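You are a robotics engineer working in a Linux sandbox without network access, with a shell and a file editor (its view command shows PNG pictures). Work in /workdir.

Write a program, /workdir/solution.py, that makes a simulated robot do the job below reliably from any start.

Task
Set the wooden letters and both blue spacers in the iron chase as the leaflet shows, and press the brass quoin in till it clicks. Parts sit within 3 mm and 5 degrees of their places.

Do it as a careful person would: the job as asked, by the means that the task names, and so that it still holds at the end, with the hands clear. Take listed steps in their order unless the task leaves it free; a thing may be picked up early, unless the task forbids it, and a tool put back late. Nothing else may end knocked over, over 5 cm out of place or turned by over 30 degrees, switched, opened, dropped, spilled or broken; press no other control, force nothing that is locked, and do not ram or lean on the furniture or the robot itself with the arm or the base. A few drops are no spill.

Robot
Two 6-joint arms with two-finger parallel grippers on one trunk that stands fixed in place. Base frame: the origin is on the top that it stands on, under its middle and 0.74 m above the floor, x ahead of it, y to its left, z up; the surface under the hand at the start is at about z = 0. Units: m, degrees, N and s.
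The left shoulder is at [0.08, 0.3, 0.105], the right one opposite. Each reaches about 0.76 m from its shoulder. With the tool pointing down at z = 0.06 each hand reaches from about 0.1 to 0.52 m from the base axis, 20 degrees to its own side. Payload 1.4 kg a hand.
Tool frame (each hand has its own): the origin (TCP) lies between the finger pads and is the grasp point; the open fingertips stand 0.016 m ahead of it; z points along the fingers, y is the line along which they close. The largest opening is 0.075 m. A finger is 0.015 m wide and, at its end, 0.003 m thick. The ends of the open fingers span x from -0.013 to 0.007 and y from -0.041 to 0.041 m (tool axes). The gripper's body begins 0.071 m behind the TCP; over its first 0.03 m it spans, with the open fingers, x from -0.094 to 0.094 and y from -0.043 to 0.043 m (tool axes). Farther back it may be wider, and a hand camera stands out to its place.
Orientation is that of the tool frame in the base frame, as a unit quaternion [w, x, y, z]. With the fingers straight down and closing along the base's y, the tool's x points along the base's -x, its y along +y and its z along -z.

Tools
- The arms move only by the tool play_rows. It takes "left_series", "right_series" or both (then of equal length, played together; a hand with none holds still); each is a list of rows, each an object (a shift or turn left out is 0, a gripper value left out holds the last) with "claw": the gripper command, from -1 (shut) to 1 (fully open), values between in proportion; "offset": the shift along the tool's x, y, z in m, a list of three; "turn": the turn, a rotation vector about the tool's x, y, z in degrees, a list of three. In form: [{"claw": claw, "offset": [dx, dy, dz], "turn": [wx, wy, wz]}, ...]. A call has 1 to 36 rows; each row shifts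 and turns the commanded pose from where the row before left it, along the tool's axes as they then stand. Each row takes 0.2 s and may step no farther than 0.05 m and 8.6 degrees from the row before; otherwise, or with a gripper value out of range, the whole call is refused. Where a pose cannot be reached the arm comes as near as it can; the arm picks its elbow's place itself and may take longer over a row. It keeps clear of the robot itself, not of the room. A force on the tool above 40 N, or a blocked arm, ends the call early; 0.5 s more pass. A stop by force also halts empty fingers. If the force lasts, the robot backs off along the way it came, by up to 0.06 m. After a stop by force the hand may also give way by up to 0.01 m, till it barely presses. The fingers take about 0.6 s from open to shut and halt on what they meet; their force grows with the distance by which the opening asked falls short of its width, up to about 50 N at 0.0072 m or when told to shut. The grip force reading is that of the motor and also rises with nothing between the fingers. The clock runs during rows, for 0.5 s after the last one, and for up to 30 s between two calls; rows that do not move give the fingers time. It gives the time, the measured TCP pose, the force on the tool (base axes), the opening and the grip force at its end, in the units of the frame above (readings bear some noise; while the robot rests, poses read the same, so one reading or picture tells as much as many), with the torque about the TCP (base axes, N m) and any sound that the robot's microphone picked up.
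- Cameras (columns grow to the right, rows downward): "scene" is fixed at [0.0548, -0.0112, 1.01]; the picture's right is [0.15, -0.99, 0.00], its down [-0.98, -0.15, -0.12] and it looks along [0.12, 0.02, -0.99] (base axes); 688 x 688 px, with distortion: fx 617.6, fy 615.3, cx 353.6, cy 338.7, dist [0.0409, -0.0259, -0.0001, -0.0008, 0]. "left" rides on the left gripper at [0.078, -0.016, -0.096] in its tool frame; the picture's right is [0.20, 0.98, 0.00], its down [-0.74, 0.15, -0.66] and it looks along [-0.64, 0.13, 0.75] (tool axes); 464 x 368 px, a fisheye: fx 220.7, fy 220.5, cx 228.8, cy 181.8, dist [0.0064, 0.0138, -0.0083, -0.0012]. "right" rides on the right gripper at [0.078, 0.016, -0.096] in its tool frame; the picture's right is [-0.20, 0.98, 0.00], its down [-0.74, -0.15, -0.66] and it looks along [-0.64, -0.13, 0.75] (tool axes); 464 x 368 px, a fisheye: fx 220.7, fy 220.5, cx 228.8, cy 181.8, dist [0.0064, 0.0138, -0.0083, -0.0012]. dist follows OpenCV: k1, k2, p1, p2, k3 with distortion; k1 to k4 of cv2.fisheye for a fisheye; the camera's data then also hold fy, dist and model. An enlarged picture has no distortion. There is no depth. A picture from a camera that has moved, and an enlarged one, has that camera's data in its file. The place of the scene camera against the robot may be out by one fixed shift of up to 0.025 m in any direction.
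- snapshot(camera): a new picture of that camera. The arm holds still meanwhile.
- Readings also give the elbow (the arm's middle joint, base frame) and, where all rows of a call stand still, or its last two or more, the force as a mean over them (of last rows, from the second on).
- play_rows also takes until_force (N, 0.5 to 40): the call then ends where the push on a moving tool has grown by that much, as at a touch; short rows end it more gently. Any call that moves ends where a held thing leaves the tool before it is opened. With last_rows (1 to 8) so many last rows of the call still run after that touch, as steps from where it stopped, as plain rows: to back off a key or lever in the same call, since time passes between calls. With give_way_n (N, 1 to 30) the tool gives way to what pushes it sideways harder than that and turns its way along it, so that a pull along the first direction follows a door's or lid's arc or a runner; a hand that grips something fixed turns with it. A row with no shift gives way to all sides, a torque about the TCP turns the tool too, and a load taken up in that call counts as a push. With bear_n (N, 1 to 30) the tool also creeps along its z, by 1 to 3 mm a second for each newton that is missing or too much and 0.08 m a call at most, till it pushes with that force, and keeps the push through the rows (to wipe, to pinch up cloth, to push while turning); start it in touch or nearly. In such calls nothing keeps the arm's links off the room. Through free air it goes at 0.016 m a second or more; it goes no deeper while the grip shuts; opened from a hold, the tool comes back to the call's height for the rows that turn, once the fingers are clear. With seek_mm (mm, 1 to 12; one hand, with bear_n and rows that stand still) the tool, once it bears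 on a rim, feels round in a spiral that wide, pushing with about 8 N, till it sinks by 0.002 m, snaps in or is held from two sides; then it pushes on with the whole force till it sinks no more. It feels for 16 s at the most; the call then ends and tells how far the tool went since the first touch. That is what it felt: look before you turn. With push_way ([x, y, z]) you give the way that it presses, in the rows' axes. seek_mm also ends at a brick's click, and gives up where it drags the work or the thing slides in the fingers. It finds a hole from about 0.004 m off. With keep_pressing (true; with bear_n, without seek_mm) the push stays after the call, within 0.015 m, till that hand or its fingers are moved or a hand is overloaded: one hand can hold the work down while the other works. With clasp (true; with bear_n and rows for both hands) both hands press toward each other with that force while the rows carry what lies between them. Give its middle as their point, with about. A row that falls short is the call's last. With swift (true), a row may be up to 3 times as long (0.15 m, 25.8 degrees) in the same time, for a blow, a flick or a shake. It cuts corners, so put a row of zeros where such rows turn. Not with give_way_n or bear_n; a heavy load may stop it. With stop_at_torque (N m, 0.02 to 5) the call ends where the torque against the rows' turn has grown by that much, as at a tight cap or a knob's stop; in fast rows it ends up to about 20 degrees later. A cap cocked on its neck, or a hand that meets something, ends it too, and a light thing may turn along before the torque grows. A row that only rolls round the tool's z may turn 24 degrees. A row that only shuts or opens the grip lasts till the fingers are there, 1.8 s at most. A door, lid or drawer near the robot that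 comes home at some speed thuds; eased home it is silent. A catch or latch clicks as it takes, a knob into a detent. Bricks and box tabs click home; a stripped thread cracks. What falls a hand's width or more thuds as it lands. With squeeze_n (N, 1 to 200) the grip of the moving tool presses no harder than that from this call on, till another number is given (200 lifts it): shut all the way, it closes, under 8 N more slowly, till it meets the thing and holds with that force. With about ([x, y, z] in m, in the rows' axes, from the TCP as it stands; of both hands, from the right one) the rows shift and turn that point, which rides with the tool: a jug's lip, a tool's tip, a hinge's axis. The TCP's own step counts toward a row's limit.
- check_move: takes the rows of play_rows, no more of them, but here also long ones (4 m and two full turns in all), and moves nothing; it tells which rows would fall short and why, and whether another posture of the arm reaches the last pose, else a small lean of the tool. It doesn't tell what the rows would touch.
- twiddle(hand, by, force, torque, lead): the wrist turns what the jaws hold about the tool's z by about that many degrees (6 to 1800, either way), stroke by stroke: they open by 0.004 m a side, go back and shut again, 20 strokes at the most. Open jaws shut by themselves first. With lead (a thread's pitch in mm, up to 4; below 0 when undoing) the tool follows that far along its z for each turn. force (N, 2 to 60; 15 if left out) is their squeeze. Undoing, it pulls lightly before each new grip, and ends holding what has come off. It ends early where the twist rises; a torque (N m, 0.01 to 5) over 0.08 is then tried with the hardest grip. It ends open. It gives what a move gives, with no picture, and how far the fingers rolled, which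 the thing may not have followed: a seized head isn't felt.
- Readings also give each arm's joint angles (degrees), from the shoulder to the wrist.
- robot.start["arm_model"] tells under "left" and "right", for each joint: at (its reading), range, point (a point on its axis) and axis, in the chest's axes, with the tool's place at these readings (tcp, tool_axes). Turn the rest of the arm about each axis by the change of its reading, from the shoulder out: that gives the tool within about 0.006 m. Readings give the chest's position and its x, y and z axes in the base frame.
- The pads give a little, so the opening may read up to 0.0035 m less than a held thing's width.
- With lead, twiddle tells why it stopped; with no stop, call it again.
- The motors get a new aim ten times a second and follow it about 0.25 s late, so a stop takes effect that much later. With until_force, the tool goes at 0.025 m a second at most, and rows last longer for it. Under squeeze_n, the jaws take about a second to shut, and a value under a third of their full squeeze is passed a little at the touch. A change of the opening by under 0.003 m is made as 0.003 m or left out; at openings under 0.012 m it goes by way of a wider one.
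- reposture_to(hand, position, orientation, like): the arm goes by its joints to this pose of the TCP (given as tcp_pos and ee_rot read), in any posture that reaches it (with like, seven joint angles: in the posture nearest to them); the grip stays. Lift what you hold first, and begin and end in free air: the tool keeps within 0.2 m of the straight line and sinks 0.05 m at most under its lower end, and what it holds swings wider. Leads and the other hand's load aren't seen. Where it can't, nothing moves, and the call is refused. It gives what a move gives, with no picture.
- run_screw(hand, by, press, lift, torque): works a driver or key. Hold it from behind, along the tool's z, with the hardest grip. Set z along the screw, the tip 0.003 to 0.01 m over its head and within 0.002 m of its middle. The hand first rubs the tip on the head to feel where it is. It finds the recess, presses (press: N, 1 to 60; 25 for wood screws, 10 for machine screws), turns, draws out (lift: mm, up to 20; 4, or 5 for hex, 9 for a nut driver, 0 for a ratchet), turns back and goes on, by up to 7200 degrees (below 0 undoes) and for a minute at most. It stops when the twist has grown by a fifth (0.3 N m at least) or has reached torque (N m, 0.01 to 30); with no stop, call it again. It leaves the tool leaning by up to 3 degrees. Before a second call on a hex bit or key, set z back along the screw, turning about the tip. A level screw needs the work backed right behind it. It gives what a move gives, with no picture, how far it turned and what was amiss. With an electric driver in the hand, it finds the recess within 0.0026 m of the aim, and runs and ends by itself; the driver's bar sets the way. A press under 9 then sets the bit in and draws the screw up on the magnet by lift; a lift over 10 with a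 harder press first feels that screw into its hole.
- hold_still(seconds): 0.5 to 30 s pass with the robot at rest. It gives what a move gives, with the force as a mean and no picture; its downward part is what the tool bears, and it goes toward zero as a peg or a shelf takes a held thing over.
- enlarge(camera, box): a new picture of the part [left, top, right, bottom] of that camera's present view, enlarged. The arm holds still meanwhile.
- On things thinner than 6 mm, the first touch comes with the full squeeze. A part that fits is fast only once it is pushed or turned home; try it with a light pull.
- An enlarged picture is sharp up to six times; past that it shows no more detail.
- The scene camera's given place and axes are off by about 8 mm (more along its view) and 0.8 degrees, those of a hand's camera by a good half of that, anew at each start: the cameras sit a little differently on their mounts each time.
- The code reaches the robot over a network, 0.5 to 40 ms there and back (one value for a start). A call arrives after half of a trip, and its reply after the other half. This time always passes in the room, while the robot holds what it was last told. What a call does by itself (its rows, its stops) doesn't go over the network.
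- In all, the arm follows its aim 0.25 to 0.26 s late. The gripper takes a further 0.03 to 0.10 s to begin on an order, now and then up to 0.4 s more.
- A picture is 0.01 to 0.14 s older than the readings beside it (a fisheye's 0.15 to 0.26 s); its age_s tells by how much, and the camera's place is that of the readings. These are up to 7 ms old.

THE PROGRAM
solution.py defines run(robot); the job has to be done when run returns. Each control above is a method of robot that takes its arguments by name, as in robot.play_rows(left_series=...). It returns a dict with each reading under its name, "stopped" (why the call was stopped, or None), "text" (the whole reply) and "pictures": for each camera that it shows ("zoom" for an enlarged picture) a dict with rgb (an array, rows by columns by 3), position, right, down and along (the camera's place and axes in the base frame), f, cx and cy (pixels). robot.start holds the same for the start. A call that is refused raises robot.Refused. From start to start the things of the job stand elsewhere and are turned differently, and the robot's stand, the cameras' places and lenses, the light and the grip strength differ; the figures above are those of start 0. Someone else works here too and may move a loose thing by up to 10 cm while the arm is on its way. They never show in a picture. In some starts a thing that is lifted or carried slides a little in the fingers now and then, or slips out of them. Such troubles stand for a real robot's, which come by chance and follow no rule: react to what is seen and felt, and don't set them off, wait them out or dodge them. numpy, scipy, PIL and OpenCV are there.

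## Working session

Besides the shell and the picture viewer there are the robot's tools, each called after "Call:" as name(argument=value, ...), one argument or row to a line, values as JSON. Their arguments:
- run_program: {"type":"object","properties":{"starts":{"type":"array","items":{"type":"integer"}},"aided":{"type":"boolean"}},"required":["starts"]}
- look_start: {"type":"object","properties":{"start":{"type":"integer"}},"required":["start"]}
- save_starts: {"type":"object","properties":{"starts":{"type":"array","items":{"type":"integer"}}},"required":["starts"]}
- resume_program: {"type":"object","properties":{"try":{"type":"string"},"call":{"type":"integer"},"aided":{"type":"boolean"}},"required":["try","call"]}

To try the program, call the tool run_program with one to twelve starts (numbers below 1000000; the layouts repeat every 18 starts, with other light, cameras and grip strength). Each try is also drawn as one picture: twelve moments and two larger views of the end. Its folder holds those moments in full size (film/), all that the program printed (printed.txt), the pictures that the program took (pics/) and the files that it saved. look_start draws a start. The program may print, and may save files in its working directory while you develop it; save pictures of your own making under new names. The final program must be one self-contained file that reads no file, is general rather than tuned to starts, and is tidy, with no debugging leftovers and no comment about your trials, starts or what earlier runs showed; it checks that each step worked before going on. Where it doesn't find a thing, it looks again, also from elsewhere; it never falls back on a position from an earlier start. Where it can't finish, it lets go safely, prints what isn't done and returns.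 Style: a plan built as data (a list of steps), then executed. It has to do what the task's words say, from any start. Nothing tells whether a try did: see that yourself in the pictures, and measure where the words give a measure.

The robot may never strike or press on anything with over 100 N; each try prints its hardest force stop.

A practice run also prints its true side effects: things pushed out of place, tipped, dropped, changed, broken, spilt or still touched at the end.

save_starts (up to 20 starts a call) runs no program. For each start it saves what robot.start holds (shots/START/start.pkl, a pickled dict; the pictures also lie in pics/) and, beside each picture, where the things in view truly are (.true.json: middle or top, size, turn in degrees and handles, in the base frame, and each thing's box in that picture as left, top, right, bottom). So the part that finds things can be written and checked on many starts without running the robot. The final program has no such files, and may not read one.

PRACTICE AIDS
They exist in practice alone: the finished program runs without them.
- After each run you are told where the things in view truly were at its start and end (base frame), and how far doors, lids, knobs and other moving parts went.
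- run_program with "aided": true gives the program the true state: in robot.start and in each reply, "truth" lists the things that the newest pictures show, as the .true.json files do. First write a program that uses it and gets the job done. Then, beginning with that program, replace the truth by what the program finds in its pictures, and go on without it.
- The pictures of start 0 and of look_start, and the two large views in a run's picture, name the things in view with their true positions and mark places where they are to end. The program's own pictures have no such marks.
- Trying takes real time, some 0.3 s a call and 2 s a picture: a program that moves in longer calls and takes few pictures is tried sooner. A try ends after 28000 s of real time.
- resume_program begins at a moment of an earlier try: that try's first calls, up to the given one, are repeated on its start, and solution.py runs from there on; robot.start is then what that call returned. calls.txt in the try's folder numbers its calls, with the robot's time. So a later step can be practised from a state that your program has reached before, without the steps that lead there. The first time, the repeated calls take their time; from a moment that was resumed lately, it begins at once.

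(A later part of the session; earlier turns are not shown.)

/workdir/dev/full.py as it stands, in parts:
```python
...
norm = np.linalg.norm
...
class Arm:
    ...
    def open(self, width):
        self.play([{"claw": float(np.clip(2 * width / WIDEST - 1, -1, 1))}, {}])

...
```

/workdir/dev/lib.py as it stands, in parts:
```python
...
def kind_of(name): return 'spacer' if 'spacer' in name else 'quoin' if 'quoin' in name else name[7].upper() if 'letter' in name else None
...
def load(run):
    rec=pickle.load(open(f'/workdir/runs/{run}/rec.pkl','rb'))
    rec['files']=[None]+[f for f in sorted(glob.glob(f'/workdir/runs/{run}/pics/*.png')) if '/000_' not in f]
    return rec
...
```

```bash
cd /workdir && cat src/e_bench.py
```

```text
# ------------------------------------------------------------------ the map of the bench

CELL = 2 * MM
GRID = np.mgrid[-0.02:0.68:CELL, -0.54:0.54:CELL].transpose(1, 2, 0)
CLUTTER_HEIGHT = 0.038
ON_TABLE = np.array([2 * MM, 2 * MM, 0, 0, 0, 4 * DEG])                 # the doubt about a part's pose
FALLEN = np.array([3 * MM, 3 * MM, 7 * MM, 12 * DEG, 12 * DEG, 5 * DEG])
BETWEEN_PICTURES = np.array([1.2 * MM, 1.2 * MM, 0, 0, 0, 0])


def disc(diameter):
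    cells = int(diameter / CELL) | 1
    return cv2.getStructuringElement(cv2.MORPH_ELLIPSE, (cells, cells))


def grown(mask, by):
    return cv2.dilate(mask.astype(np.uint8), disc(2 * by)) > 0


def distance_to(mask):
    return cv2.distanceTransform(np.uint8(~mask), cv2.DIST_L2, 5) * CELL


def look_up(chart, points):
    cells = np.clip(np.round((points[:, :2] - GRID[0, 0]) / CELL), 0, np.subtract(chart.shape, 1))
    return chart[tuple(cells.astype(int).T)]


class TopView:
    """A picture drawn anew as seen from straight above, with what is not bare table in it."""

    def __init__(self, shot):
        self.shot, view = shot, shot.view
        points = apply(inv(shot.camera), np.c_[GRID.reshape(-1, 2), np.full(GRID[..., 0].size, BODY / 2)])
        uv = view.project(points).reshape(GRID.shape)
        self.seen = view.covers(points).reshape(GRID.shape[:2])
        middle = self.seen & (np.abs(GRID - (0.25, 0)) < (0.2, 0.25)).all(2)
        cues, light = sample(view.cues, uv), sample(view.rgb, uv).max(2) + np.float32(1)
        self.cues, self.bright = cues - np.median(cues[middle], 0), light / np.median(light[middle])
        warmth = self.seen * self.cues[..., WARM]
        self.warm, self.blue = (warmth > 0.14) | self.seen & (self.cues[..., RED] > 0.12), warmth < -0.6
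        self.lines = self.seen * cv2.morphologyEx(self.bright, cv2.MORPH_BLACKHAT, disc(10 * MM))
        self.cluttered = (self.lines > 0.15) | self.warm | (warmth < -0.11) | self.seen & (self.bright < 0.62)

    def outline(self, corners):
        """The cells that a convex thing covers."""
        eye, mask = self.shot.camera[:3, 3], np.zeros(self.seen.shape, np.uint8)
        points = eye + (corners - eye) * (BODY / 2 - eye[2]) / (corners - eye)[:, 2:]
        cells = np.round((points[:, :2] - GRID[0, 0]) / CELL)[:, ::-1].astype(np.int32)
        return cv2.fillConvexPoly(mask, cv2.convexHull(cells), 1) > 0

    def covered(self, parts, margin):
        return grown(sum((self.outline(part.corners) for part in parts), np.zeros(self.seen.shape)) > 0, margin)

    def patches(self, skipped):
        """Patches in the colours of the parts, nearest first, each with the kinds it may be."""
        found = []
        for mask, kinds in (self.blue, ["spacer"]), (self.warm, ["quoin", *GLYPHS]):
            mask = cv2.morphologyEx(np.uint8(mask & ~skipped), cv2.MORPH_CLOSE, disc(10 * MM))
            count, labels = cv2.connectedComponents(cv2.morphologyEx(mask, cv2.MORPH_OPEN, disc(6 * MM)))
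            found += [(GRID[labels == i], kinds) for i in range(1, count)]
        found = [(cells, kinds) for cells, kinds in found if 140e-6 < len(cells) * CELL ** 2 < 5000e-6]
        return sorted(found, key=lambda patch: patch[0][:, 0].mean())

    def chases(self):
        """Patches that are long and dark with light table round them, fitted as the chase, best first."""
        dark = np.float32(np.clip(2.5 * (0.95 - self.bright), 0, 1) * self.seen)
        offsets = np.mgrid[-0.15:0.151:CELL, -0.15:0.151:CELL].transpose(1, 2, 0)
        yaws, scores, found = np.arange(-180, 0, 5) * DEG, [], []
        for yaw in yaws:
            beyond = (np.abs(offsets @ flat(0, 0, yaw)[:2, :2]) - CHASE_HALF).max(2)
            inside, ring = beyond < 0, (beyond > 2 * MM) & (beyond < 20 * MM)
            scores.append(cv2.filter2D(dark, -1, inside / inside.sum() - ring / ring.sum()).ravel())
        score, yaw, cells = np.max(scores, 0), yaws[np.argmax(scores, 0)], GRID.reshape(-1, 2)
        for _ in range(8):
            best = score.argmax()
            guess = Part("chase", flat(*cells[best], yaw[best]))
            found.append(fit_part(guess, [6 * MM, 6 * MM, 0, 0, 0, 3 * DEG], self.shot))
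            score[norm(cells - cells[best], axis=1) < 0.08] = -1
        return sorted(found, key=lambda chase: -chase.match)


def identify(shot, cells, ways):
    """Fits parts that lie in these ways to a patch of table."""
    radius = np.clip(np.ptp(cells, axis=0).max() / 2 - 16 * MM, 4.5 * MM, 30 * MM)
    return [fit_part(sweep(shot, way.set_on(*cells.mean(0)), radius), ON_TABLE, shot) for way in ways]


def rating(part):
    return part.match + part.paint + 0.1 * part.pose[2, 2]


def rated_singly(part, shots):
    """The part with the mean of its marks in each picture, as the pictures disagree a little about its place."""
    seen = [fit_part(part, BETWEEN_PICTURES, shot) for shot in shots]
    paints = [one.paint for one in seen if one.paint]
    return Part(part.kind, part.pose, np.mean([one.match for one in seen]), np.mean(paints or 0))


def ink(part, shots):
    """Above 0 where a letter is redder than its block; this shows even where it is too dim for its edges to."""
    shape, excess = part.shape, []
    for shot in shots:
        edges = shape.edges[shot.shows(shape)]
        if part.kind in GLYPHS and 10 < edges.painted.sum() < len(edges) - 5:
            red = sample(shot.view.cues, shot.pixels(edges.at - 2 * MM * edges.out))[:, RED]
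            excess.append(red[edges.painted].mean() - np.median(red[~edges.painted]))
    return np.clip(3 * np.array(excess) - 0.18, -0.4, 0.4).mean() if excess else 0


class Bench:
    """What stands where. The map's frame is the base frame as the scene camera sees it."""

    def __init__(self, robot):
        self.robot = robot
        self.lift = 0.0         # how much higher the scene camera is than it says
        self.chase = None
        self.row = []           # the parts that have been set in the chase
        self.loose = []
        self.odd = []           # guesses at patches that need a closer look, each with its picture
        self.doubted = []       # places where a hand did not see the part that it came for
        self.foreign = np.ones(GRID.shape[:2], bool)    # cells of other things in the parts' colours
        self.top = self.to_clutter = self.to_leaflet = None

    @property
    def surveyed(self):
        return self.to_leaflet is not None

    @property
    def parts(self):
        return self.row + self.loose

    @property
    def things(self):
        return [self.chase, *self.parts]

    @property
    def next_is_missing(self):
        return len(self.row) < len(ROW) and all(part.kind != ROW[len(self.row)] for part in self.loose)

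    def lacks(self, kind):
        return sum(part.kind == kind for part in self.parts) < ROW.count(kind)

    # the chase

    def along(self, T):
        """Where along the chase a pose lies."""
        return (inv(self.chase.pose) @ T)[0, 3]

    def row_end(self):
        return self.along(self.row[-1].pose) + WIDTHS[self.row[-1].kind] / 2 if self.row else -WELL_HALF[0]

    def seats(self, kind, x):
        """The poses that a part may have in the chase at x."""
        return [self.chase.pose @ flat(x, 0, turn, FLOOR) for turn in ([0] if kind in ONE_WAY else [0, np.pi])]

    def on_chase(self, part):
        return (np.abs(apply(inv(self.chase.pose), part.corners)[:, :2]) < CHASE_HALF).all(1).any()

    # pictures from above

    def overview(self):
        view = View(self.robot.snapshot(camera="scene")["pictures"]["scene"])
        self.top = TopView(Shot(view, raised(view.given, self.lift)))

    def zoom(self, points):
        """An enlarged scene picture round the points."""
        uv, size = self.top.shot.pixels(points), self.top.shot.view.size
        half = int(max(np.ptp(uv, axis=0).max() / 2 + 8, size.min() / 12 + 1))
        u, v = np.clip((uv.min(0) + uv.max(0)) / 2, half, size - half).astype(int).tolist()
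        reply = self.robot.enlarge(camera="scene", box=[u - half, v - half, u + half, v + half])
        view = View(reply["pictures"]["zoom"])
        return Shot(view, raised(view.given, self.lift))

    def find_chase(self):
        """Its known size also tells how high the scene camera is. Its front rail bears a label."""
        self.overview()
        for guess in self.top.chases()[:3]:
            shot = self.zoom(apply(guess.pose, np.c_[rectangle(0.15, 0.04), np.zeros(4)]))
            chase = fit_part(guess, [4 * MM, 4 * MM, 15 * MM, 0, 0, 2 * DEG], shot)
            if chase.match > 0.55:
                break
        else:
            raise Trouble("the chase was not found")
        label = np.mgrid[-0.015:0.015:0.5 * MM, 0.022:0.027:0.5 * MM, RIM:1].reshape(3, -1).T
        back, front = (sample(shot.view.cues, shot.pixels(apply(chase.pose, label * (1, side, 1))))[:, LIGHT].std()
                       for side in (1, -1))
        self.lift -= chase.pose[2, 3]
        self.chase = Part("chase", flat(*chase.pose[:2, 3], yaw_of(chase.pose) + np.pi * (back > 2 * front)))
        self.top = None

    def survey(self):
        """Looks the table over. Parts round which nothing has changed are taken to be where they were."""
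        before = self.top
        self.overview()
        top = self.top
        if before:
            changed = np.abs(cv2.GaussianBlur(top.cues - before.cues, (0, 0), 1)[..., RED:]).max(2) > 0.08
            self.loose = [part for part in self.loose if not (changed & top.seen & top.outline(part.corners)).any()]
        self.check_row()
        self.scan(top, self.zoom)
        if not self.odd:
            self.take_in(top, self.zoom, ~self.foreign)
        if not self.surveyed:
            self.foreign = grown((top.warm | top.blue) & ~top.covered(self.parts, 10 * MM), 4 * MM)
        self.map_clutter()

    def check_row(self):
        """Measures the row anew. It ends before the first part that is not in its place."""
        if self.row:
            shot = self.zoom(np.vstack([part.corners for part in self.row]))
            seen = [fit_part(part, ON_TABLE, shot.behind(t for t in (self.chase, *self.row) if t is not part))
                    for part in self.row]
            self.row = []
            self.loose += [part for part in seen if part.match > 0.4 and part.paint >= 0]
        self.extend_row()

    def extend_row(self):
        """Parts that stand in the chase, next after the row and the right way round, belong to it."""
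        for part in sorted(self.loose, key=lambda part: self.along(part.pose)):
            x = self.along(part.pose)
            if [part.kind] == ROW[len(self.row):][:1] and x - WIDTHS[part.kind] / 2 < self.row_end() + 10 * MM:
                for seat in self.seats(part.kind, x):
                    if (np.abs(gap(seat, part.pose)) < [2 * MM, 2 * MM, 3 * MM, *[5 * DEG] * 3]).all():
                        self.loose.remove(part)
                        self.row.append(replace(part, pose=seat))

    # parts that are lacking

    def patches(self, top, skipped):
        """The patches that may be lacking parts."""
        for cells, kinds in top.patches(skipped | top.covered(self.parts, 2 * MM)):
            if kinds := list(filter(self.lacks, kinds)):
                yield cells, kinds, np.c_[cells.mean(0) + rectangle(0.035, 0.035), np.zeros(4)]

    def take_in(self, top, closer, skipped, fallen=False):
        """Takes in the parts that stand on the open table. closer(points) gives a picture round the points.
        A spacer has no paint to show that it stands, so where parts may have fallen it is tried lying too."""
        found = []
        for cells, kinds, around in self.patches(top, skipped):
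            ways = rests("spacer")[:3] if fallen and "spacer" in kinds else [rests(kind)[0] for kind in kinds]
            found += [part for part in identify(closer(around), cells, ways)
                      if part.paint >= 0 and not self.on_chase(part)
                      and all(norm(part.centre - place) > 10 * MM for place in self.doubted)]
            self.enter(found, 0.85)
        self.enter(found, 0.5)

    def apart(self, part):
        core = np.vstack([part.centre, part.centre + 0.65 * (part.corners - part.centre)])
        return distance(core, [solid for other in self.parts for solid in other.shape.solids]) > 0

    def enter(self, found, least):
        """Takes in the parts that match at least so well, best first, where no other one is."""
        for part in sorted(found, key=rating, reverse=True):
            if part.match > least and self.apart(part) and self.lacks(part.kind):
                self.loose.append(part)

    def scan(self, top, closer):
        """Takes in what has newly turned up in a picture, and notes as odd what one picture can't settle."""
        skipped = self.foreign | (self.surveyed and self.to_leaflet == 0)
        self.take_in(top, closer, skipped, fallen=True)
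        self.odd = []
        for cells, kinds, around in self.patches(top, skipped):
            shot = closer(around).behind(self.things)
            self.odd.append((shot, identify(shot, cells, [way for kind in kinds for way in rests(kind)[:3]])))

    def examine(self, guesses, shots):
        """Fits guesses, each every way round, to pictures from several sides, and takes in the best."""
        found, likeliest = [], max(guesses, key=rating)
        floor = FLOOR * self.on_chase(likeliest)
        may_lean = distance(likeliest.corners, [solid for t in self.things for solid in t.shape.solids]) < 8 * MM
        for guess in guesses:
            guess = guess.set_on(*guess.centre[:2], floor)
            guess = max(guess, sweep(shots[-1], guess, 15 * MM), key=lambda part: rated_singly(part, shots).match)
            for flip, roll in [(0, 0)] if guess.kind == "spacer" else product(YAWS[::6], YAWS[::3]):
                part = guess.turned((flip, 0, 0)).turned((0, roll, 0)).set_on(*guess.centre[:2], floor)
                found.append(fit_part(part, FALLEN if may_lean else ON_TABLE, *shots))
        found = [part for part in found if part.corners[:, 2].min() > -4 * MM and self.apart(part)] or found
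        best = max((rated_singly(part, shots) for part in found), key=lambda part: rating(part) + ink(part, shots))
        if np.abs(best.pose[2, :3]).max() > np.cos(10 * DEG):       # it leans on nothing
            best = best.squared(UP)
            on_table = best.corners[:, 2].min() < 3 * MM
            best = fit_part(best.set_on(*best.centre[:2]) if on_table else best, ON_TABLE, *shots)
        self.enter([rated_singly(best, shots)], 0.3)
        self.extend_row()

    # what is in the way

    def map_clutter(self):
        """Notes how far each cell is from things that are no part of the job, and from the leaflets."""
        top = self.top
        rest = ~top.covered(self.parts, 10 * MM) & ~grown(top.outline(self.chase.shape.edges.at), 12 * MM)
        self.to_clutter = distance_to(top.cluttered & rest)
        if not self.surveyed:
            ink = (top.lines > 0.08) & rest & (np.abs(GRID[..., 0] - self.chase.pose[0, 3] - 0.26) < 0.12)
            _, labels, boxes, _ = cv2.connectedComponentsWithStats(np.uint8(grown(ink, 6 * MM)))
            leaflets = np.zeros(rest.shape, np.uint8)
            for label in 1 + np.flatnonzero(boxes[1:, 2:4].max(1) * CELL > 0.11):
                cv2.fillConvexPoly(leaflets, cv2.convexHull(cv2.findNonZero(np.uint8(ink & (labels == label)))), 1)
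            self.to_leaflet = distance_to(np.cumsum(leaflets, 0) > 0)

    def leeway(self, points):
        """How far the points stay from clutter, and from the leaflets, which lean back by 30 degrees."""
        clutter = np.maximum(look_up(self.to_clutter, points) - 2 * MM, points[:, 2] - CLUTTER_HEIGHT)
        leaflet = look_up(self.to_leaflet, points - np.outer(points[:, 2], (0.58, 0, 0)))
        return clutter.min(), leaflet.min()
```

```bash
cd /workdir && cat dev/t55.py; cat dev/t63.py; cat src/f_plan.py
```

```text
exec(open('dev/lib.py').read())
L=lambda n:pickle.load(open(f'/tmp/{n}0.pkl','rb'))|pickle.load(open(f'/tmp/{n}1.pkl','rb'))
A,B=L(sys.argv[1]),L(sys.argv[2])
def ok(r):
    if not r['g']:return 'none'
    if not r['tr']:return '?'
    tilt=np.degrees(np.arccos(np.clip(r['g'][1][2,2],-1,1)));tt=r['tr']['tilt']
    if r['g'][0]=='spacer': tilt,tt=min(tilt,180-tilt),min(tt,180-tt)
    return 'ok' if kind_of(r['tr']['name'])==r['g'][0] and abs(tilt-tt)<12 and norm(r['err'][:2])<6 else 'BAD'
def desc(r):
    g=r['g'];return f"{ok(r)} "+(f"{g[0]} {g[1][:3,2].round(1)} m{g[2]:.2f} p{g[3]:.2f} e{None if r['err'] is None else r['err'].round()}" if g else '')
from collections import Counter
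print(Counter(map(ok,A.values())),Counter(map(ok,B.values())),np.mean([r['dt'] for r in A.values()]),np.mean([r['dt'] for r in B.values()]),max(r['dt'] for r in B.values()))
for k in sorted(A):
    a,b=A[k],B[k]
    if ok(b)!='ok' or ok(a)!='ok' or (a['g'][0]!='spacer' and norm(a['g'][1][:3,2]-b['g'][1][:3,2])>0.5): print(f'{k[0]}:{k[1]}',a['tr'] and a['tr']['tilt'],'|',desc(a),'|',desc(b))
exec(open('/workdir/dev/t61.py').read().split("if __name__")[0])
for k,gs,ss in pickle.load(open('/tmp/ex1011.pkl','rb')):
    b.loose=[p for p in b.loose if p.kind!='L'];t=time.time()
    b.examine([Part(*g) for g in gs],[Shot(View(p),c,s) for p,c,s in ss])
    print(k,[(round(float(p.match),2),round(float(p.paint),2),(p.centre*1000).round(),'up',p.pose[2,:3].round(2),'face',p.pose[:3,2].round(1)) for p in b.loose if p.kind=='L'],round(time.time()-t))


# ------------------------------------------------------------------ choosing grips

DOWN = pose(turn=np.diag([-1.0, 1.0, -1.0]))
DEPTH = 8.5 * MM                                    # how far the fingers reach down a part's sides
PAD = np.array([-3 * MM, 0, TIP - DEPTH])           # this point of the fingers meets the middle of a part's top
TIP_CORNERS = np.array([[x, 0, TIP] for x in FINGER_CUTS[0, :2]])
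WRIST = np.array([-0.044, 0, -0.165])               # in the tool frame
GAP = 5 * MM                                        # a part comes down this far from the row
ROLL_COST = 20                                      # of each quarter turn that a part is from upright

# Families of grips: the point of the fingers that is aimed at the part, then the hand's leans and skews
# in degrees, and its shifts and added depths in mm. The gripper's housing limits the lean to its side.
PLAIN = PAD, (0, 12, -12, 24, -24), (0,), (0, 4, -4), (0, -3)
ROLLING = TIP_CORNERS.mean(0), (38, -52), (0,), (0, 4, -4), (0, -3, 4)
CRAMPED = PAD, (0, 12, -12, 24, -24, 36, -36, -48), (0, 15, -15, 30, -30), (8, -8), (0, -3)


def short_of(value, wanted):
    """A cost that is 0 where there is as much as wanted, and 1 where there is nothing."""
    return max(1 - value / wanted, 0) ** 2


def rolls_left(rest):
    return round(1 - rest.pose[2, 2])


@dataclass
class Grip:
    tool: np.ndarray        # the tool's pose in the part's frame
    axis: int               # of the part, along which the fingers close
    width: float            # of the part along that axis
    span: float             # and as the fingers meet it, which is more if they come askew
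    opening: float
    cost: float

    def suits(self, rest):
        """Whether the hand stays over the table while the part lies so."""
        tool = rest.pose @ self.tool
        return tool[2, 2] < -0.6 and apply(tool, gripper_points(self.opening))[:, 2].min() > 1.5 * MM


def grips(rest, *families):
    """Grips from above on a part that lies so, plainest first."""
    found, middle = [], rest.corners.mean(0)
    top = rest.centre[2] + np.abs(rest.pose[2, :3]) @ rest.size / 2
    axes = np.flatnonzero(np.abs(rest.pose[2, :3]) < 0.5)
    for (point, *choices), axis, sign in product(families, axes, (1, -1)):
        x, y, _ = sign * rest.pose[:3, axis]
        for lean, skew, shift, deeper, spare in product(*choices, (6, 3)):
            tool = flat(*middle[:2], np.arctan2(-x, y) + skew * DEG) @ pose((shift * MM, 0, 0)) @ DOWN
            tool = tool @ pose(turn=(0, lean * DEG, 0)) @ pose(-point)
            tool = raised(tool, top - DEPTH - deeper * MM - apply(tool, TIP_CORNERS)[:, 2].min())
            width, span = np.ptp(rest.corners @ np.c_[rest.pose[:3, axis], tool[:3, 1]], axis=0)
            cost = (lean / 16) ** 2 + (skew / 8) ** 2 + (shift / 4.2) ** 4 + 0.6 * max(-deeper, 0) + 0.2 * (6 - spare)
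            found.append(Grip(inv(rest.pose) @ tool, axis, width, span, span + 2 * spare * MM, cost))
    return sorted(found, key=lambda grip: grip.cost)


@cache
def seating_grips(kind):
    """In the chase the fingers close across the rails; in the quoin's tight place they must not stand out."""
    return [grip for grip in grips(rests(kind)[0], PLAIN) if grip.axis == 1][:4 if kind == "quoin" else None]


@cache
def ways_on(rest):
    """How a part may lie after its next move, with the grips for that: rolled towards upright, or as it does."""
    rolling = [grip for grip in grips(rest, ROLLING) if grip.suits(rest)] if rolls_left(rest) else []
    ways = [(after, [grip for grip in rolling if grip.suits(after)])
            for after in rests(rest.kind) if rolls_left(after) == rolls_left(rest) - 1]
    return [way for way in ways if way[1]] + [(rest, grips(rest, PLAIN, CRAMPED))]


@dataclass
class Move:
    """One arm takes a part with a grip and sets it down at the goal."""
    cost: float
    arm: Arm = None
    part: Part = None
    grip: Grip = None
    goal: np.ndarray = None
    into_chase: bool = False


class Planner:
    def __init__(self, bench, arms):
        self.bench, self.arms = bench, arms
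        self.failed = []        # (arm, tool pose) of what came to nothing
        self.stops = []         # the stages at which parts were put down on the table

    def stage(self, part):
        """How far the job has got when the part lies so. To come to the same stage again gains nothing."""
        return len(self.bench.row), part.kind, rolls_left(part)

    # where a hand can be

    def clear_of_robot(self, arm, tool, points):
        """How far the hand's points stay from the arms' stands and the post, and the arm from the post."""
        to_robot, shoulder = inv(nudge(arm.errors[:6])), arm.points[0, :2]
        reach = apply(to_robot @ tool, WRIST)[:2] - shoulder
        nearest = shoulder + reach * np.clip(-shoulder @ reach / (reach @ reach), 0, 1)
        return distance(apply(to_robot, points), POST + self.arms[0].stand + self.arms[1].stand), norm(nearest) - 0.05

    def room(self, points, part=None):
        """How far the points stay from the table, the chase and all parts but this one."""
        low = points[points[:, 2] < 0.06]
        near = [t for t in self.bench.parts if t is not part and (norm(low - t.centre, axis=1) < 0.035).any()]
        solids = [solid_moved(solid, t.pose) for t in (self.bench.chase, *near) for solid in SHAPES[t.kind].solids]
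        return min(distance(points, solids), points[:, 2].min())

    def strain(self, arm, tool, opening, part=None):
        """What it costs to have the hand there, for the part: infinite where it can't be, small with room."""
        points = apply(tool, gripper_points(opening))
        room = self.room(points, part)
        (clutter, leaflet), (own, past_post) = self.bench.leeway(points), self.clear_of_robot(arm, tool, points)
        if min(room, leaflet, own, past_post) < 0.3 * MM:
            return np.inf
        q, reached = arm.solve(tool)
        if not reached:
            return np.inf
        reach, body = norm(tool[:2, 3] - arm.points[0, :2]), self.room(apply(tool, BODY_POINTS), part)
        blind = self.room(apply(tool, np.linspace(arm.mount[:3, 3], PAD, 12)[:-2]), part) < 2 * MM
        tried = sum(a is arm and norm(gap(T, tool) * WEIGHTS) < 0.018 for a, T in self.failed)
        return (4 * short_of(room, 4 * MM) + 6 * short_of(body, 12 * MM) + 25 * blind
                + 3 * short_of(clutter, 10 * MM) + 25 * short_of(clutter, 2 * MM)
                + 8 * short_of(leaflet, 0.025) + 30 * short_of(own, 0.03) + 8 * short_of(past_post, 0.05)
                + 4 * tried ** 2 + 3 * short_of(np.abs(q - arm.limits).min(), 6 * DEG)
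                + 8 * short_of(reach - 0.12, 0.1) + 10 * short_of(q[2], 65 * DEG) + 60 * short_of(q[2], 30 * DEG))

    def best_pose(self, tools, opening, part=None):
        """The arm and the one of these tool poses that cost least, near poses first; None if all are barred."""
        costs = [(self.strain(arm, tool, opening, part) + 4 * norm(tool[:2, 3] - arm.points[0, :2]), arm, tool)
                 for arm, tool in product(self.arms, tools)]
        cost, arm, tool = min(costs, key=lambda option: option[0])
        return (arm, tool) if cost < np.inf else None

    def route(self, arm, q):
        """Joints to pass on the way to q. The arm folds in at either end as far as it must to stay clear."""
        outline = arm.outline

        def room(q):
            tool = arm.tool_at(q)
            points = apply(tool, outline)
            own, past_post = self.clear_of_robot(arm, tool, points)
            return np.array([self.bench.leeway(points)[1], own, past_post, points[:, 2].min() - 0.015])

        wanted, options = np.minimum(0.9 * np.minimum(room(arm.links), room(q)), 0.03), []
        for folds in product((0, 0.5, 1), repeat=2):
            stops = [end + fold * (READY - end) * [0, 1, 1, 1, 1, 0]
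                     for end, fold in zip((arm.links, q), folds) if fold]
            path = np.vstack([np.linspace(a, b, 13)[1:] for a, b in zip([arm.links, *stops], [*stops, q])])
            lacking = np.maximum(wanted - np.min(list(map(room, path)), 0), 0)
            options.append((lacking @ (3, 1, 1, 1) + 0.03 * arm.falls_short(path) + 1e-4 * sum(folds), stops))
            if not options[-1][0]:
                break
        return min(options, key=lambda option: option[0])[1]

    # where a part can go

    def spots(self, part, count=14):
        """Free places on the table, as (cost, x, y): roomy, near the part and well apart."""
        bench, top = self.bench, self.bench.top
        taken = top.covered([other for other in bench.loose if other is not part], 0) | ~top.seen
        taken |= top.outline(bench.chase.shape.edges.at)
        room = np.min([bench.to_clutter, bench.to_leaflet - 0.02, distance_to(taken)], 0)
        reach = np.max([norm(GRID - arm.points[0, :2], axis=2) for arm in self.arms], 0)
        cost = (3 * np.maximum(1 - room / 0.06, 0) + 2 * norm(GRID - part.centre[:2], axis=2)
                + 10 * np.maximum(reach - 0.42, 0))
        cost[(room < 0.03) | (GRID[..., 0] < 0.08) | (GRID[..., 0] > 0.42)] = np.inf
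        spots = []
        while len(spots) < count and np.isfinite(cost.min()):
            xy = GRID.reshape(-1, 2)[cost.argmin()]
            spots.append((cost.min(), *xy))
            cost[norm(GRID - xy, axis=2) < 0.04] = np.inf
        return spots

    def stopovers(self, part, rest, seats):
        """Poses on the table, as (cost, pose), from which the part, lying so, can go on:
        to one of the seats if it stands upright, and else a roll further."""
        next_grips = seating_grips(part.kind)[:2] if rest.upright else ways_on(rest)[0][1][:4]
        delay = ROLL_COST * rolls_left(rest) + 8 * self.stops.count(self.stage(rest))
        ways, found = [], []
        for arm, grip in product(self.arms, next_grips):
            costs = [self.strain(arm, seat @ grip.tool, grip.opening, part) for seat in seats if rest.upright]
            ways.append((min(costs, default=0), arm, grip))
        for (extra, x, y), yaw in product(self.spots(part), YAWS):
            T = flat(x, y, yaw) @ rest.pose
            cost = min((cost + self.strain(arm, T @ grip.tool, grip.opening, part)
                        for cost, arm, grip in ways if cost < np.inf), default=np.inf)
            if cost < np.inf:
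                found.append((delay + extra + 2 * cost, T))
        return sorted(found, key=lambda goal: goal[0])

    def refuge(self, arm):
        """The tool pose in which an arm can best put down what it holds: as it hangs, or else straight down."""
        part, options = Part(arm.held.kind, arm.tool @ arm.held.pose), []
        turns = (0, pose(turn=arm.tool[:3, :3])), (5, DOWN)
        for (extra, x, y), yaw, (cost, turn) in product(self.spots(part), YAWS, turns):
            tool = flat(x, y, yaw) @ turn
            tool = raised(tool, MM - apply(tool, arm.outline)[:, 2].min())
            cost += extra + apply(tool, arm.held.corners)[:, 2].min() / MM
            options.append((cost + self.strain(arm, tool, arm.opening + 12 * MM), tool))
        cost, tool = min(options, key=lambda option: option[0], default=(np.inf, None))
        if cost == np.inf:
            raise Trouble(f"there is no room to put the {part.kind} down")
        return tool

    # what to do next

    def best_move(self, part, grips, goals, best):
        """The cheapest move to one of the goals, given as (cost, pose) cheapest first, if it beats the best."""
        for grip, arm in product(grips, self.arms):
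            if not goals or grip.cost + goals[0][0] >= best.cost:
                break
            cost = grip.cost + self.strain(arm, part.pose @ grip.tool, grip.opening, part)
            for extra, goal in goals:
                if cost + extra >= best.cost:
                    break
                total = cost + extra + self.strain(arm, goal @ grip.tool, grip.opening, part)
                if total < best.cost:
                    best = Move(total, arm, part, grip, goal)
        return best

    def to_table(self, parts, seats, best):
        """The cheapest move of one of the parts to a stopover, if it beats the best."""
        for part in parts:
            rest = max(rests(part.kind), key=lambda rest: rest.pose[2, :3] @ part.pose[2, :3])
            for after, options in ways_on(rest):
                if ROLL_COST * rolls_left(after) < best.cost:
                    best = self.best_move(part, options, self.stopovers(part, after, seats), best)
        return best

    def next_move(self):
        """What lies on the chase goes first. The next part of the row goes straight in if an arm can do
        that well, and else to a stopover. If it can't be gripped, a neighbour makes room."""
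        bench, kind = self.bench, ROW[len(self.bench.row)]
        x = bench.row_end() + WIDTHS[kind] / 2 + GAP
        seats = [raised(seat, 3 * MM) for seat in bench.seats(kind, x)]
        parts = list(filter(bench.on_chase, bench.loose))
        if [part.kind for part in parts] not in ([], [kind]):
            seats = []
        parts = parts or [part for part in bench.loose if part.kind == kind]
        if not parts:
            raise Trouble(f"the {kind} was not found")
        direct = Move(np.inf)
        for part in parts:
            direct = self.best_move(part, seating_grips(kind), [(0, seat) for seat in seats if part.upright], direct)
        best = self.to_table(parts, seats, Move(direct.cost - 2))
        if direct.arm and not best.arm:
            return replace(direct, goal=raised(direct.goal, -3 * MM), into_chase=True)
        if not best.arm:
            near = [other for other, part in product(bench.loose, parts) if 0 < norm(other.centre - part.centre) < 0.06]
            best = self.to_table(near, [], best)
        if not best.arm:
            raise Trouble(f"no grip was found on the {parts[0].kind}")
        return best
```

```bash
cd /workdir && cat src/g_job.py
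```

```text
# ------------------------------------------------------------------ the job

CRUISE = 0.073          # on the way, the TCP is this high at least
CLEAR = 0.045           # and so is every bit of the hand and its load
SLOW = 0.012            # metres a row, near things
HOVER = RIM - FLOOR + 3 * MM
HARDEST_PRESS = 34      # newtons
ASIDE = READY + [20 * DEG, 0, 0, 0, 0, 0]
HIDING_PLACES = [(x, side * y) for x, y in [(0.22, 0.42), (0.38, 0.4), (0.4, 0.15), (0.15, 0.12)] for side in (-1, 1)]


def gripped(part, tool):
    """The part in the tool frame, as the shut fingers turn it flat to their pads and centre it."""
    part = Part(part.kind, inv(tool) @ part.pose).squared(np.eye(3)[1])
    return Part(part.kind, pose((0, -part.corners[:, 1].mean(), 0)) @ part.pose)


def backed_off(tool, by):
    """The pose lifted along the planes of the finger pads."""
    return pose((UP - tool[:3, 1] * tool[2, 1]) * by) @ tool


def aloft(arm, tool):
    """The pose raised so that it passes over everything on the table."""
    return raised(tool, max(CRUISE - tool[2, 3], CLEAR - apply(tool, arm.outline)[:, 2].min(), 0))


class Compositor:
    def __init__(self, robot):
        self.robot = robot
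        self.arms = [Arm(robot, side) for side in ("left", "right")]
        self.bench = Bench(robot)
        self.planner = Planner(self.bench, self.arms)
        self.locked = False

    # getting about

    def rise(self, arm):
        if arm.aim is None:
            arm.take_aim()
        above = aloft(arm, arm.tool)
        if above[2, 3] > arm.tool[2, 3] + 5 * MM:
            arm.go(above, 0.02)

    def head_for(self, arm, q):
        """Goes up, and on to where the way to the joints q is straight and free."""
        self.rise(arm)
        for stop in [*arm.way_out[:-1], ASIDE] if arm.parked else []:
            arm.glide(stop)
        for stop in self.planner.route(arm, q) if self.bench.surveyed else []:
            arm.glide(stop)

    def travel(self, arm, goal):
        """Goes to above the goal, once the other arm is out of the way."""
        self.park(self.arms[arm is self.arms[0]])
        above = aloft(arm, goal)
        self.head_for(arm, arm.solve(above)[0])
        arm.go(above)

    def park(self, arm):
        if not arm.parked:
            folded = np.r_[min(arm.links[0], ASIDE[0]), READY[1:]]
            self.head_for(arm, folded)
            for stop in folded, *arm.way_out:
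                arm.glide(stop)

    def settle(self, arm, goal, measure, slack):
        """Brings the hand to a goal that is measured anew after each move. The slack is along the tool's axes."""
        for _ in range(4):
            arm.go(goal(), SLOW)
            measure()
            miss = np.max(np.abs(gap(np.eye(4), inv(goal()) @ arm.tool)) / slack)
            if miss < 1:
                break
        if miss > 2.5:
            raise Trouble(f"the {arm.side} hand did not get to its place")

    # looking

    def see(self, arm, part):
        """Measures the hand and a part that stands on the bench against each other."""
        things = self.bench.things
        seen = fit_part(part, ON_TABLE, arm.look(things).behind(t for t in things if t is not part))
        if seen.match < 0.3:
            self.bench.loose.remove(part)
            self.bench.doubted.append(part.centre)
            raise Trouble(f"the {part.kind} is not where it was")
        part.pose = seen.pose

    def see_held(self, arm):
        """Measures where the hand is, and whether the part has slid in its fingers. Gives the part's pose.
        Distance from the camera is seen poorly, so only a slide that shows in the picture is believed,
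        and one across the fingers, or a turn, only where the part's top faces the hand."""
        view, held = arm.look(self.bench.things).view, arm.held
        if arm.opening < 5 * MM:
            raise Trouble(f"the {held.kind} has slipped out of the fingers")
        fingers = [solid_moved(solid, np.eye(4), 0.5 * MM) for solid in gripper_shape(arm.opening).solids]
        shot = Shot(view, arm.mount, fingers).behind(Part(t.kind, inv(arm.tool) @ t.pose) for t in self.bench.things)
        seen = fit_part(held, [0, 0, 4 * MM, 0, 0, 0], shot)
        if seen.match < 0.5 or norm(seen.centre - held.centre) > 5 * MM:
            facing = held.pose[2, 2] < -0.85
            freer = fit_part(held, [facing * 2 * MM, 0, 3 * MM, 0, facing * 4 * DEG, 0], shot)
            seen = max(seen, freer, key=lambda part: part.match)
        if seen.match < 0.3:
            raise Trouble(f"the {held.kind} has shifted in the fingers")
        if norm(shot.pixels(seen.corners) - shot.pixels(held.corners), axis=1).mean() > 2.8:
            arm.held = seen
        return arm.tool @ arm.held.pose

    def look_at(self, place, yaw):
        """A picture of a place from a hand that stands a little off it; none if no hand can get there."""
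        way = self.planner.best_pose([flat(*place[:2], yaw, 0.085) @ pose((-0.04, 0, 0)) @ DOWN], WIDEST)
        if not way:
            return []
        arm, tool = way
        arm.open(WIDEST)
        self.travel(arm, tool)
        return [arm.look(self.bench.things)]

    def inspect(self):
        """Looks at the odd patches from all sides."""
        bench = self.bench
        for shot, guesses in bench.odd:
            best = max(guesses, key=rating)
            if bench.lacks(best.kind):
                x, y, _ = min(best.pose[:3, :3].T, key=lambda axis: abs(axis[2]))
                shots = [shot.behind(bench.things) for yaw in np.arctan2(y, x) + YAWS[::3]
                         for shot in self.look_at(best.centre, yaw)]
                bench.examine(guesses, [shot, *shots])

    def search(self):
        """Clears up odd patches, and seeks a missing part where the scene camera can't see."""
        self.inspect()
        for place in HIDING_PLACES:
            for shot in self.look_at(place, np.sign(place[1]) * 45 * DEG) if self.bench.next_is_missing else []:
                self.bench.scan(TopView(shot), lambda _: shot)
                self.inspect()
        self.bench.map_clutter()

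    # handling parts

    def take(self, move):
        arm, part, grip = move.arm, move.part, move.grip
        arm.open(grip.opening)
        self.travel(arm, part.pose @ grip.tool)
        self.see(arm, part)
        spare = (grip.opening - grip.span) / 2
        for height, slack in (16 * MM, [3 * MM, spare / 2, 5 * MM]), (0, [2 * MM, spare / 2, 1.7 * MM]):
            self.settle(arm, lambda: backed_off(part.pose @ grip.tool, height), partial(self.see, arm, part),
                        np.r_[slack, [3 * DEG] * 3])
        arm.open(0)
        self.bench.loose.remove(part)
        if not grip.width - 4.5 * MM < arm.opening < grip.span + 2 * MM:
            arm.open(grip.opening)
            self.bench.doubted.append(part.centre)
            raise Trouble(f"the fingers did not close on the {part.kind}")
        arm.held = gripped(part, arm.tool)
        self.rise(arm)
        self.see_held(arm)

    def tool_for(self, arm, goal):
        """The tool pose that has the held part at the goal."""
        tool = goal @ inv(arm.held.pose)
        if self.planner.room(apply(tool, gripper_points(arm.opening))) < -3 * MM:
            raise Trouble(f"the {arm.held.kind} has slid too far in the fingers")
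        return tool

    def carry(self, arm, goal, slack):
        """Brings the held part to a pose in free air."""
        self.settle(arm, partial(self.tool_for, arm, goal), partial(self.see_held, arm), slack)

    def lower(self, arm, goal):
        """Brings the held part towards a pose where it may touch things. Gives the pose it has come to."""
        arm.go(self.tool_for(arm, goal), SLOW / 2, touching=True)
        return self.see_held(arm)

    def shove(self, arm, goal):
        """Pushes the held part along the chase, and the row before it, till it stands at the goal."""
        way = -self.bench.chase.pose[:3, 0]
        at = self.lower(arm, pose(way * 1.5 * MM) @ goal)
        for _ in range(4):
            if self.bench.along(at) < self.bench.along(goal) + 0.7 * MM:
                break
            arm.push(way * 2.5 * MM)
            at = self.see_held(arm)

    def release(self, arm, opening):
        arm.go(arm.tool, touching=True)
        arm.held = None
        arm.open(opening)
        self.rise(arm)

    def put_down(self, arm, goal, opening):
        self.travel(arm, goal @ inv(arm.held.pose))
        self.see_held(arm)
        self.carry(arm, raised(goal, 6 * MM), np.r_[[6 * MM] * 3, [4 * DEG] * 3])
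        if self.lower(arm, raised(goal, -MM))[2, 3] > goal[2, 3] + 6 * MM:
            raise Trouble(f"the {arm.held.kind} did not get down to the table")
        self.planner.stops.append(self.planner.stage(Part(arm.held.kind, goal)))
        self.release(arm, opening)

    def set_in(self, arm, seat, opening):
        """Lowers the held part into the chase and packs it against the row. A part that
        has no room to spare packs the row first, and goes down along its neighbour."""
        bench, kind = self.bench, arm.held.kind
        axis, across = bench.chase.pose[:3, :2].T
        packed = pose(axis * (PLACES[len(bench.row)] - bench.along(seat))) @ seat
        tight = bench.along(seat) + WIDTHS[kind] / 2 > WELL_HALF[0] - 3 * MM
        hand = apply(inv(bench.chase.pose) @ seat @ inv(arm.held.pose), arm.outline)
        if not tight:       # the fingers may be wider than the part
            seat = pose(axis * (bench.row_end() + GAP - hand[hand[:, 2] < FLOOR + BODY + RELIEF, 0].min())) @ seat
        self.travel(arm, seat @ inv(arm.held.pose))
        self.see_held(arm)
        self.carry(arm, raised(seat, HOVER + 14 * MM), np.r_[2.5 * MM, 3 * MM, 5 * MM, [4 * DEG] * 3])
        for offset in np.array([0, 0, 1.2, -1.2, 0.6, -0.6, 2.4, -2.4]) * MM:
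            aside = pose(across * offset)
            self.carry(arm, aside @ raised(seat, HOVER), np.r_[2.5 * MM, 0.8 * MM, 2 * MM, [1.5 * DEG] * 3])
            if tight:
                self.shove(arm, aside @ raised(packed, HOVER))
            if self.lower(arm, aside @ (pose(-axis * MM) @ packed if tight else seat))[2, 3] < RIM - 3 * MM:
                break
        else:
            raise Trouble(f"the {kind} did not go into the chase")
        if not tight:
            self.shove(arm, raised(packed, 0.7 * MM))
        x = bench.along(arm.tool @ arm.held.pose)
        self.release(arm, opening)
        bench.row.append(Part(kind, pose(axis * (x - bench.along(seat))) @ seat))

    def let_go(self, arm):
        """Puts what the hand still holds down on the table, by feel."""
        arm.open(0)
        if arm.opening > 5 * MM:
            tool = self.planner.refuge(arm)
            self.planner.failed.append((arm, tool))
            self.travel(arm, tool)
            arm.go(tool, SLOW, touching=True)
            self.release(arm, arm.opening + 12 * MM)
        arm.held = None

    # the steps of the plan

    def calibrate(self):
        """Each camera is fitted to its fingers, against another background if need be."""
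        for arm in self.arms:
            for swing in 0, -20, -40, -70:
                if not arm.calibrated:
                    if swing:
                        arm.glide(READY + [swing * DEG, 0, 0, 0, 0, 0])
                    arm.calibrate()

    def find_hand(self, arm):
        """Learns where the hand truly is, from three looks at the chase and the parts."""
        side, (x, y) = np.sign(arm.points[0, 1]), self.bench.chase.pose[:2, 3]
        arm.forget()
        for dx, dy, yaw in (-0.02, 0.05, -70), (-0.07, 0.02, 0), (0.04, 0.1, -110):
            self.travel(arm, flat(x + dx, np.clip(side * y + dy, 0, 0.2) * side, side * yaw * DEG, 0.1) @ DOWN)
            arm.look(self.bench.things)

    def fill(self):
        """Brings the next part of the row one move nearer to its place."""
        filled = len(self.bench.row)
        self.search()
        if len(self.bench.row) > filled:
            return
        move = self.planner.next_move()
        tool = move.part.pose @ move.grip.tool
        try:
            self.take(move)
            tool = move.goal @ move.grip.tool
            (self.set_in if move.into_chase else self.put_down)(move.arm, move.goal, move.grip.opening)
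        except Trouble:
            self.planner.failed.append((move.arm, tool))
            raise

    def lock(self):
        """Presses on the quoin with the shut fingertips, ever harder, till it clicks."""
        quoin, tip = self.bench.row[-1], pose(-TIP_CORNERS.mean(0))
        over = apply(quoin.pose, (0, 0, BODY + 8 * MM))
        way = self.planner.best_pose([pose(over, (0, 0, yaw)) @ DOWN @ tip for yaw in YAWS], 0, quoin)
        if not way:
            raise Trouble("no hand can reach the quoin")
        arm, tool = way
        self.planner.failed.append(way)
        arm.open(0)
        self.travel(arm, tool)
        arm.look(self.bench.things)
        for height in 6 * MM, -3 * MM:
            self.settle(arm, lambda: raised(tool, height), partial(arm.look, self.bench.things),
                        np.r_[1.2 * MM, 1.2 * MM, 2 * MM, [2 * DEG] * 3])
        reply = arm.go(raised(tool, -10 * MM), SLOW / 2, touching=True)
        for _ in range(20):
            self.locked = any(sound in reply.get("heard", "") for sound in ("snap", "click"))
            if self.locked or norm(reply[arm.side + "_contact_force"]) > HARDEST_PRESS:
                break
            reply = arm.push(-3 * MM * UP)
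        arm.go(tool, SLOW, touching=True)
        if not self.locked:
            raise Trouble("the quoin did not click")

    def stand_back(self):
        """Sets down what is still held, takes the hands away and looks the bench over."""
        for arm in self.arms:
            if arm.held:
                self.let_go(arm)
        for arm in self.arms:
            self.park(arm)
        if self.bench.chase:
            self.bench.survey()

    def give_up(self):
        """Lowers what is still held straight down till it touches, and leaves it there."""
        for arm in self.arms:
            if arm.held:
                rows = [{"offset": (arm.read[2, :3] * -0.005).tolist()}] * 30
                arm.note(self.robot.play_rows(**{arm.side + "_series": rows}, until_force=12))
                arm.open(arm.opening + 12 * MM)
                arm.take_aim()


@dataclass
class Step:
    name: str
    act: callable
    done: callable
    tries: int


def make_plan(job):
    bench = job.bench
    return [Step("fit the hand cameras", job.calibrate, lambda: all(arm.calibrated for arm in job.arms), 2),
            Step("find the chase", bench.find_chase, lambda: bench.chase, 3),
            *(Step(f"find the {arm.side} hand", partial(job.find_hand, arm), lambda arm=arm: arm.trust >= 2, 6)
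              for arm in job.arms),
            *(Step(f"set the {kind} in place {place}", job.fill, lambda place=place: len(bench.row) >= place, 24)
              for place, kind in enumerate(ROW, 1)),
            Step("press the quoin in", job.lock, lambda: job.locked, 3)]


def run(robot):
    """Always works on the first step that is not done, and looks the bench over after each."""
    def attempt(name, act):
        try:
            act()
        except (Trouble, robot.Refused, ValueError) as trouble:     # a fit to too little raises the last
            print(f"{name}: {trouble}")
            for arm in job.arms:        # a stop of one arm moves the robot's aim for both
                arm.aim = None
            return False
        return True

    job = Compositor(robot)
    plan = make_plan(job)
    while (to_do := [step for step in plan if not step.done()]) and to_do[0].tries and not job.locked:
        to_do[0].tries -= 1
        attempt(to_do[0].name, to_do[0].act)
        if not any(attempt("stand back", job.stand_back) for _ in range(5)):
            attempt("let go", job.give_up)
            break
    left = [step.name for step in plan if not step.done()]
    print("Not done: " + ", ".join(left) if left else "Done.")
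```

```bash
cd /workdir && cat > dev/t66.py <<'EOF'
exec(open('dev/lib.py').read())
D=pickle.load(open('/tmp/cand0.pkl','rb'))|pickle.load(open('/tmp/cand1.pkl','rb'))
print(len(D), sum(len(d['c']) for d in D.values()))
def good(d,c):
    if 'face' in d:
        return c['kind']=='L' and c['pose'][:3,2]@np.array(d['face'])>0.8 and abs(c['pose'][2,0])>0.95
    tr=d['tr']
    if not tr: return None
    tilt=np.degrees(np.arccos(np.clip(c['pose'][2,2],-1,1)));tt=tr['tilt']
    if c['kind']=='spacer': tilt,tt=min(tilt,180-tilt),min(tt,180-tt)
    err=(c['mid']-d['shift']-tr['centre'])*1000
    return kind_of(tr['name'])==c['kind'] and abs(tilt-tt)<12 and norm(err[:2])<6
def score(c,a,an,b,bs,u,off=0.18):
    f=c['f'];m=f[:,0].mean();p=f[:,1][f[:,1]!=0];p=p.mean() if len(p) else 0
    p=a*p if p>0 else an*p
    def ink(col):
        e=f[:,col];e=e[~np.isnan(e)]
        return np.clip(3*e-off,-.4,.4).mean() if len(e) else 0
    return m+p+b*ink(2)+bs*ink(3)+u*c['pose'][2,2]
if __name__=='__main__':
  print('upper',sum(any(good(d,c) for c in d['c']) for d in D.values() if d['tr'] or 'face' in d),sum(1 for d in D.values() if d['tr'] or 'face' in d))
  res=[]
  for a,an,b,bs,u,off in product((1,.5),(1,.5,.25,0),(0,1),(0,1,1.5),(.1,),(.18,.12,.06)):
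    n1=n2=0;marg=[]
    for k,d in D.items():
        if not(d['tr'] or 'face' in d) or not d['c']:continue
        s=np.array([score(c,a,an,b,bs,u,off) for c in d['c']]);g=np.array([bool(good(d,c)) for c in d['c']])
        ok=g[s.argmax()]
        if g.any() and not g.all(): marg.append(s[g].max()-s[~g].max())
        if 'face' in d:n2+=ok
        else:n1+=ok
    res.append((n1+n2,n1,n2,round(np.percentile(marg,10),3),a,an,b,bs,u,off))
  for r in sorted(res,reverse=True)[:14]:print(r)
  print([r for r in res if r[4:]==(1,1,1,0,.1,.18)])
EOF
python3 dev/t66.py
```

```text
186 4478
upper 176 183
(np.int64(168), np.int64(150), np.int64(18), np.float64(0.105), 1, 0, 1, 1.5, 0.1, 0.18)
(np.int64(168), np.int64(150), np.int64(18), np.float64(0.105), 1, 0, 1, 1.5, 0.1, 0.12)
(np.int64(168), np.int64(150), np.int64(18), np.float64(0.105), 1, 0, 1, 1, 0.1, 0.18)
(np.int64(168), np.int64(150), np.int64(18), np.float64(0.105), 1, 0, 1, 1, 0.1, 0.12)
(np.int64(168), np.int64(150), np.int64(18), np.float64(0.105), 1, 0, 1, 0, 0.1, 0.18)
(np.int64(168), np.int64(150), np.int64(18), np.float64(0.105), 1, 0, 0, 1.5, 0.1, 0.18)
(np.int64(168), np.int64(150), np.int64(18), np.float64(0.1), 1, 0, 0, 1, 0.1, 0.18)
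(np.int64(168), np.int64(150), np.int64(18), np.float64(0.1), 0.5, 0, 1, 1.5, 0.1, 0.18)
(np.int64(168), np.int64(150), np.int64(18), np.float64(0.1), 0.5, 0, 1, 1.5, 0.1, 0.12)
(np.int64(168), np.int64(150), np.int64(18), np.float64(0.1), 0.5, 0, 1, 1, 0.1, 0.18)
(np.int64(168), np.int64(150), np.int64(18), np.float64(0.1), 0.5, 0, 1, 1, 0.1, 0.12)
(np.int64(168), np.int64(150), np.int64(18), np.float64(0.1), 0.5, 0, 1, 0, 0.1, 0.18)
(np.int64(168), np.int64(150), np.int64(18), np.float64(0.1), 0.5, 0, 0, 1.5, 0.1, 0.18)
(np.int64(168), np.int64(150), np.int64(18), np.float64(0.1), 0.5, 0, 0, 1, 0.1, 0.18)
[(np.int64(162), np.int64(148), np.int64(14), np.float64(0.058), 1, 1, 1, 0, 0.1, 0.18)]
```

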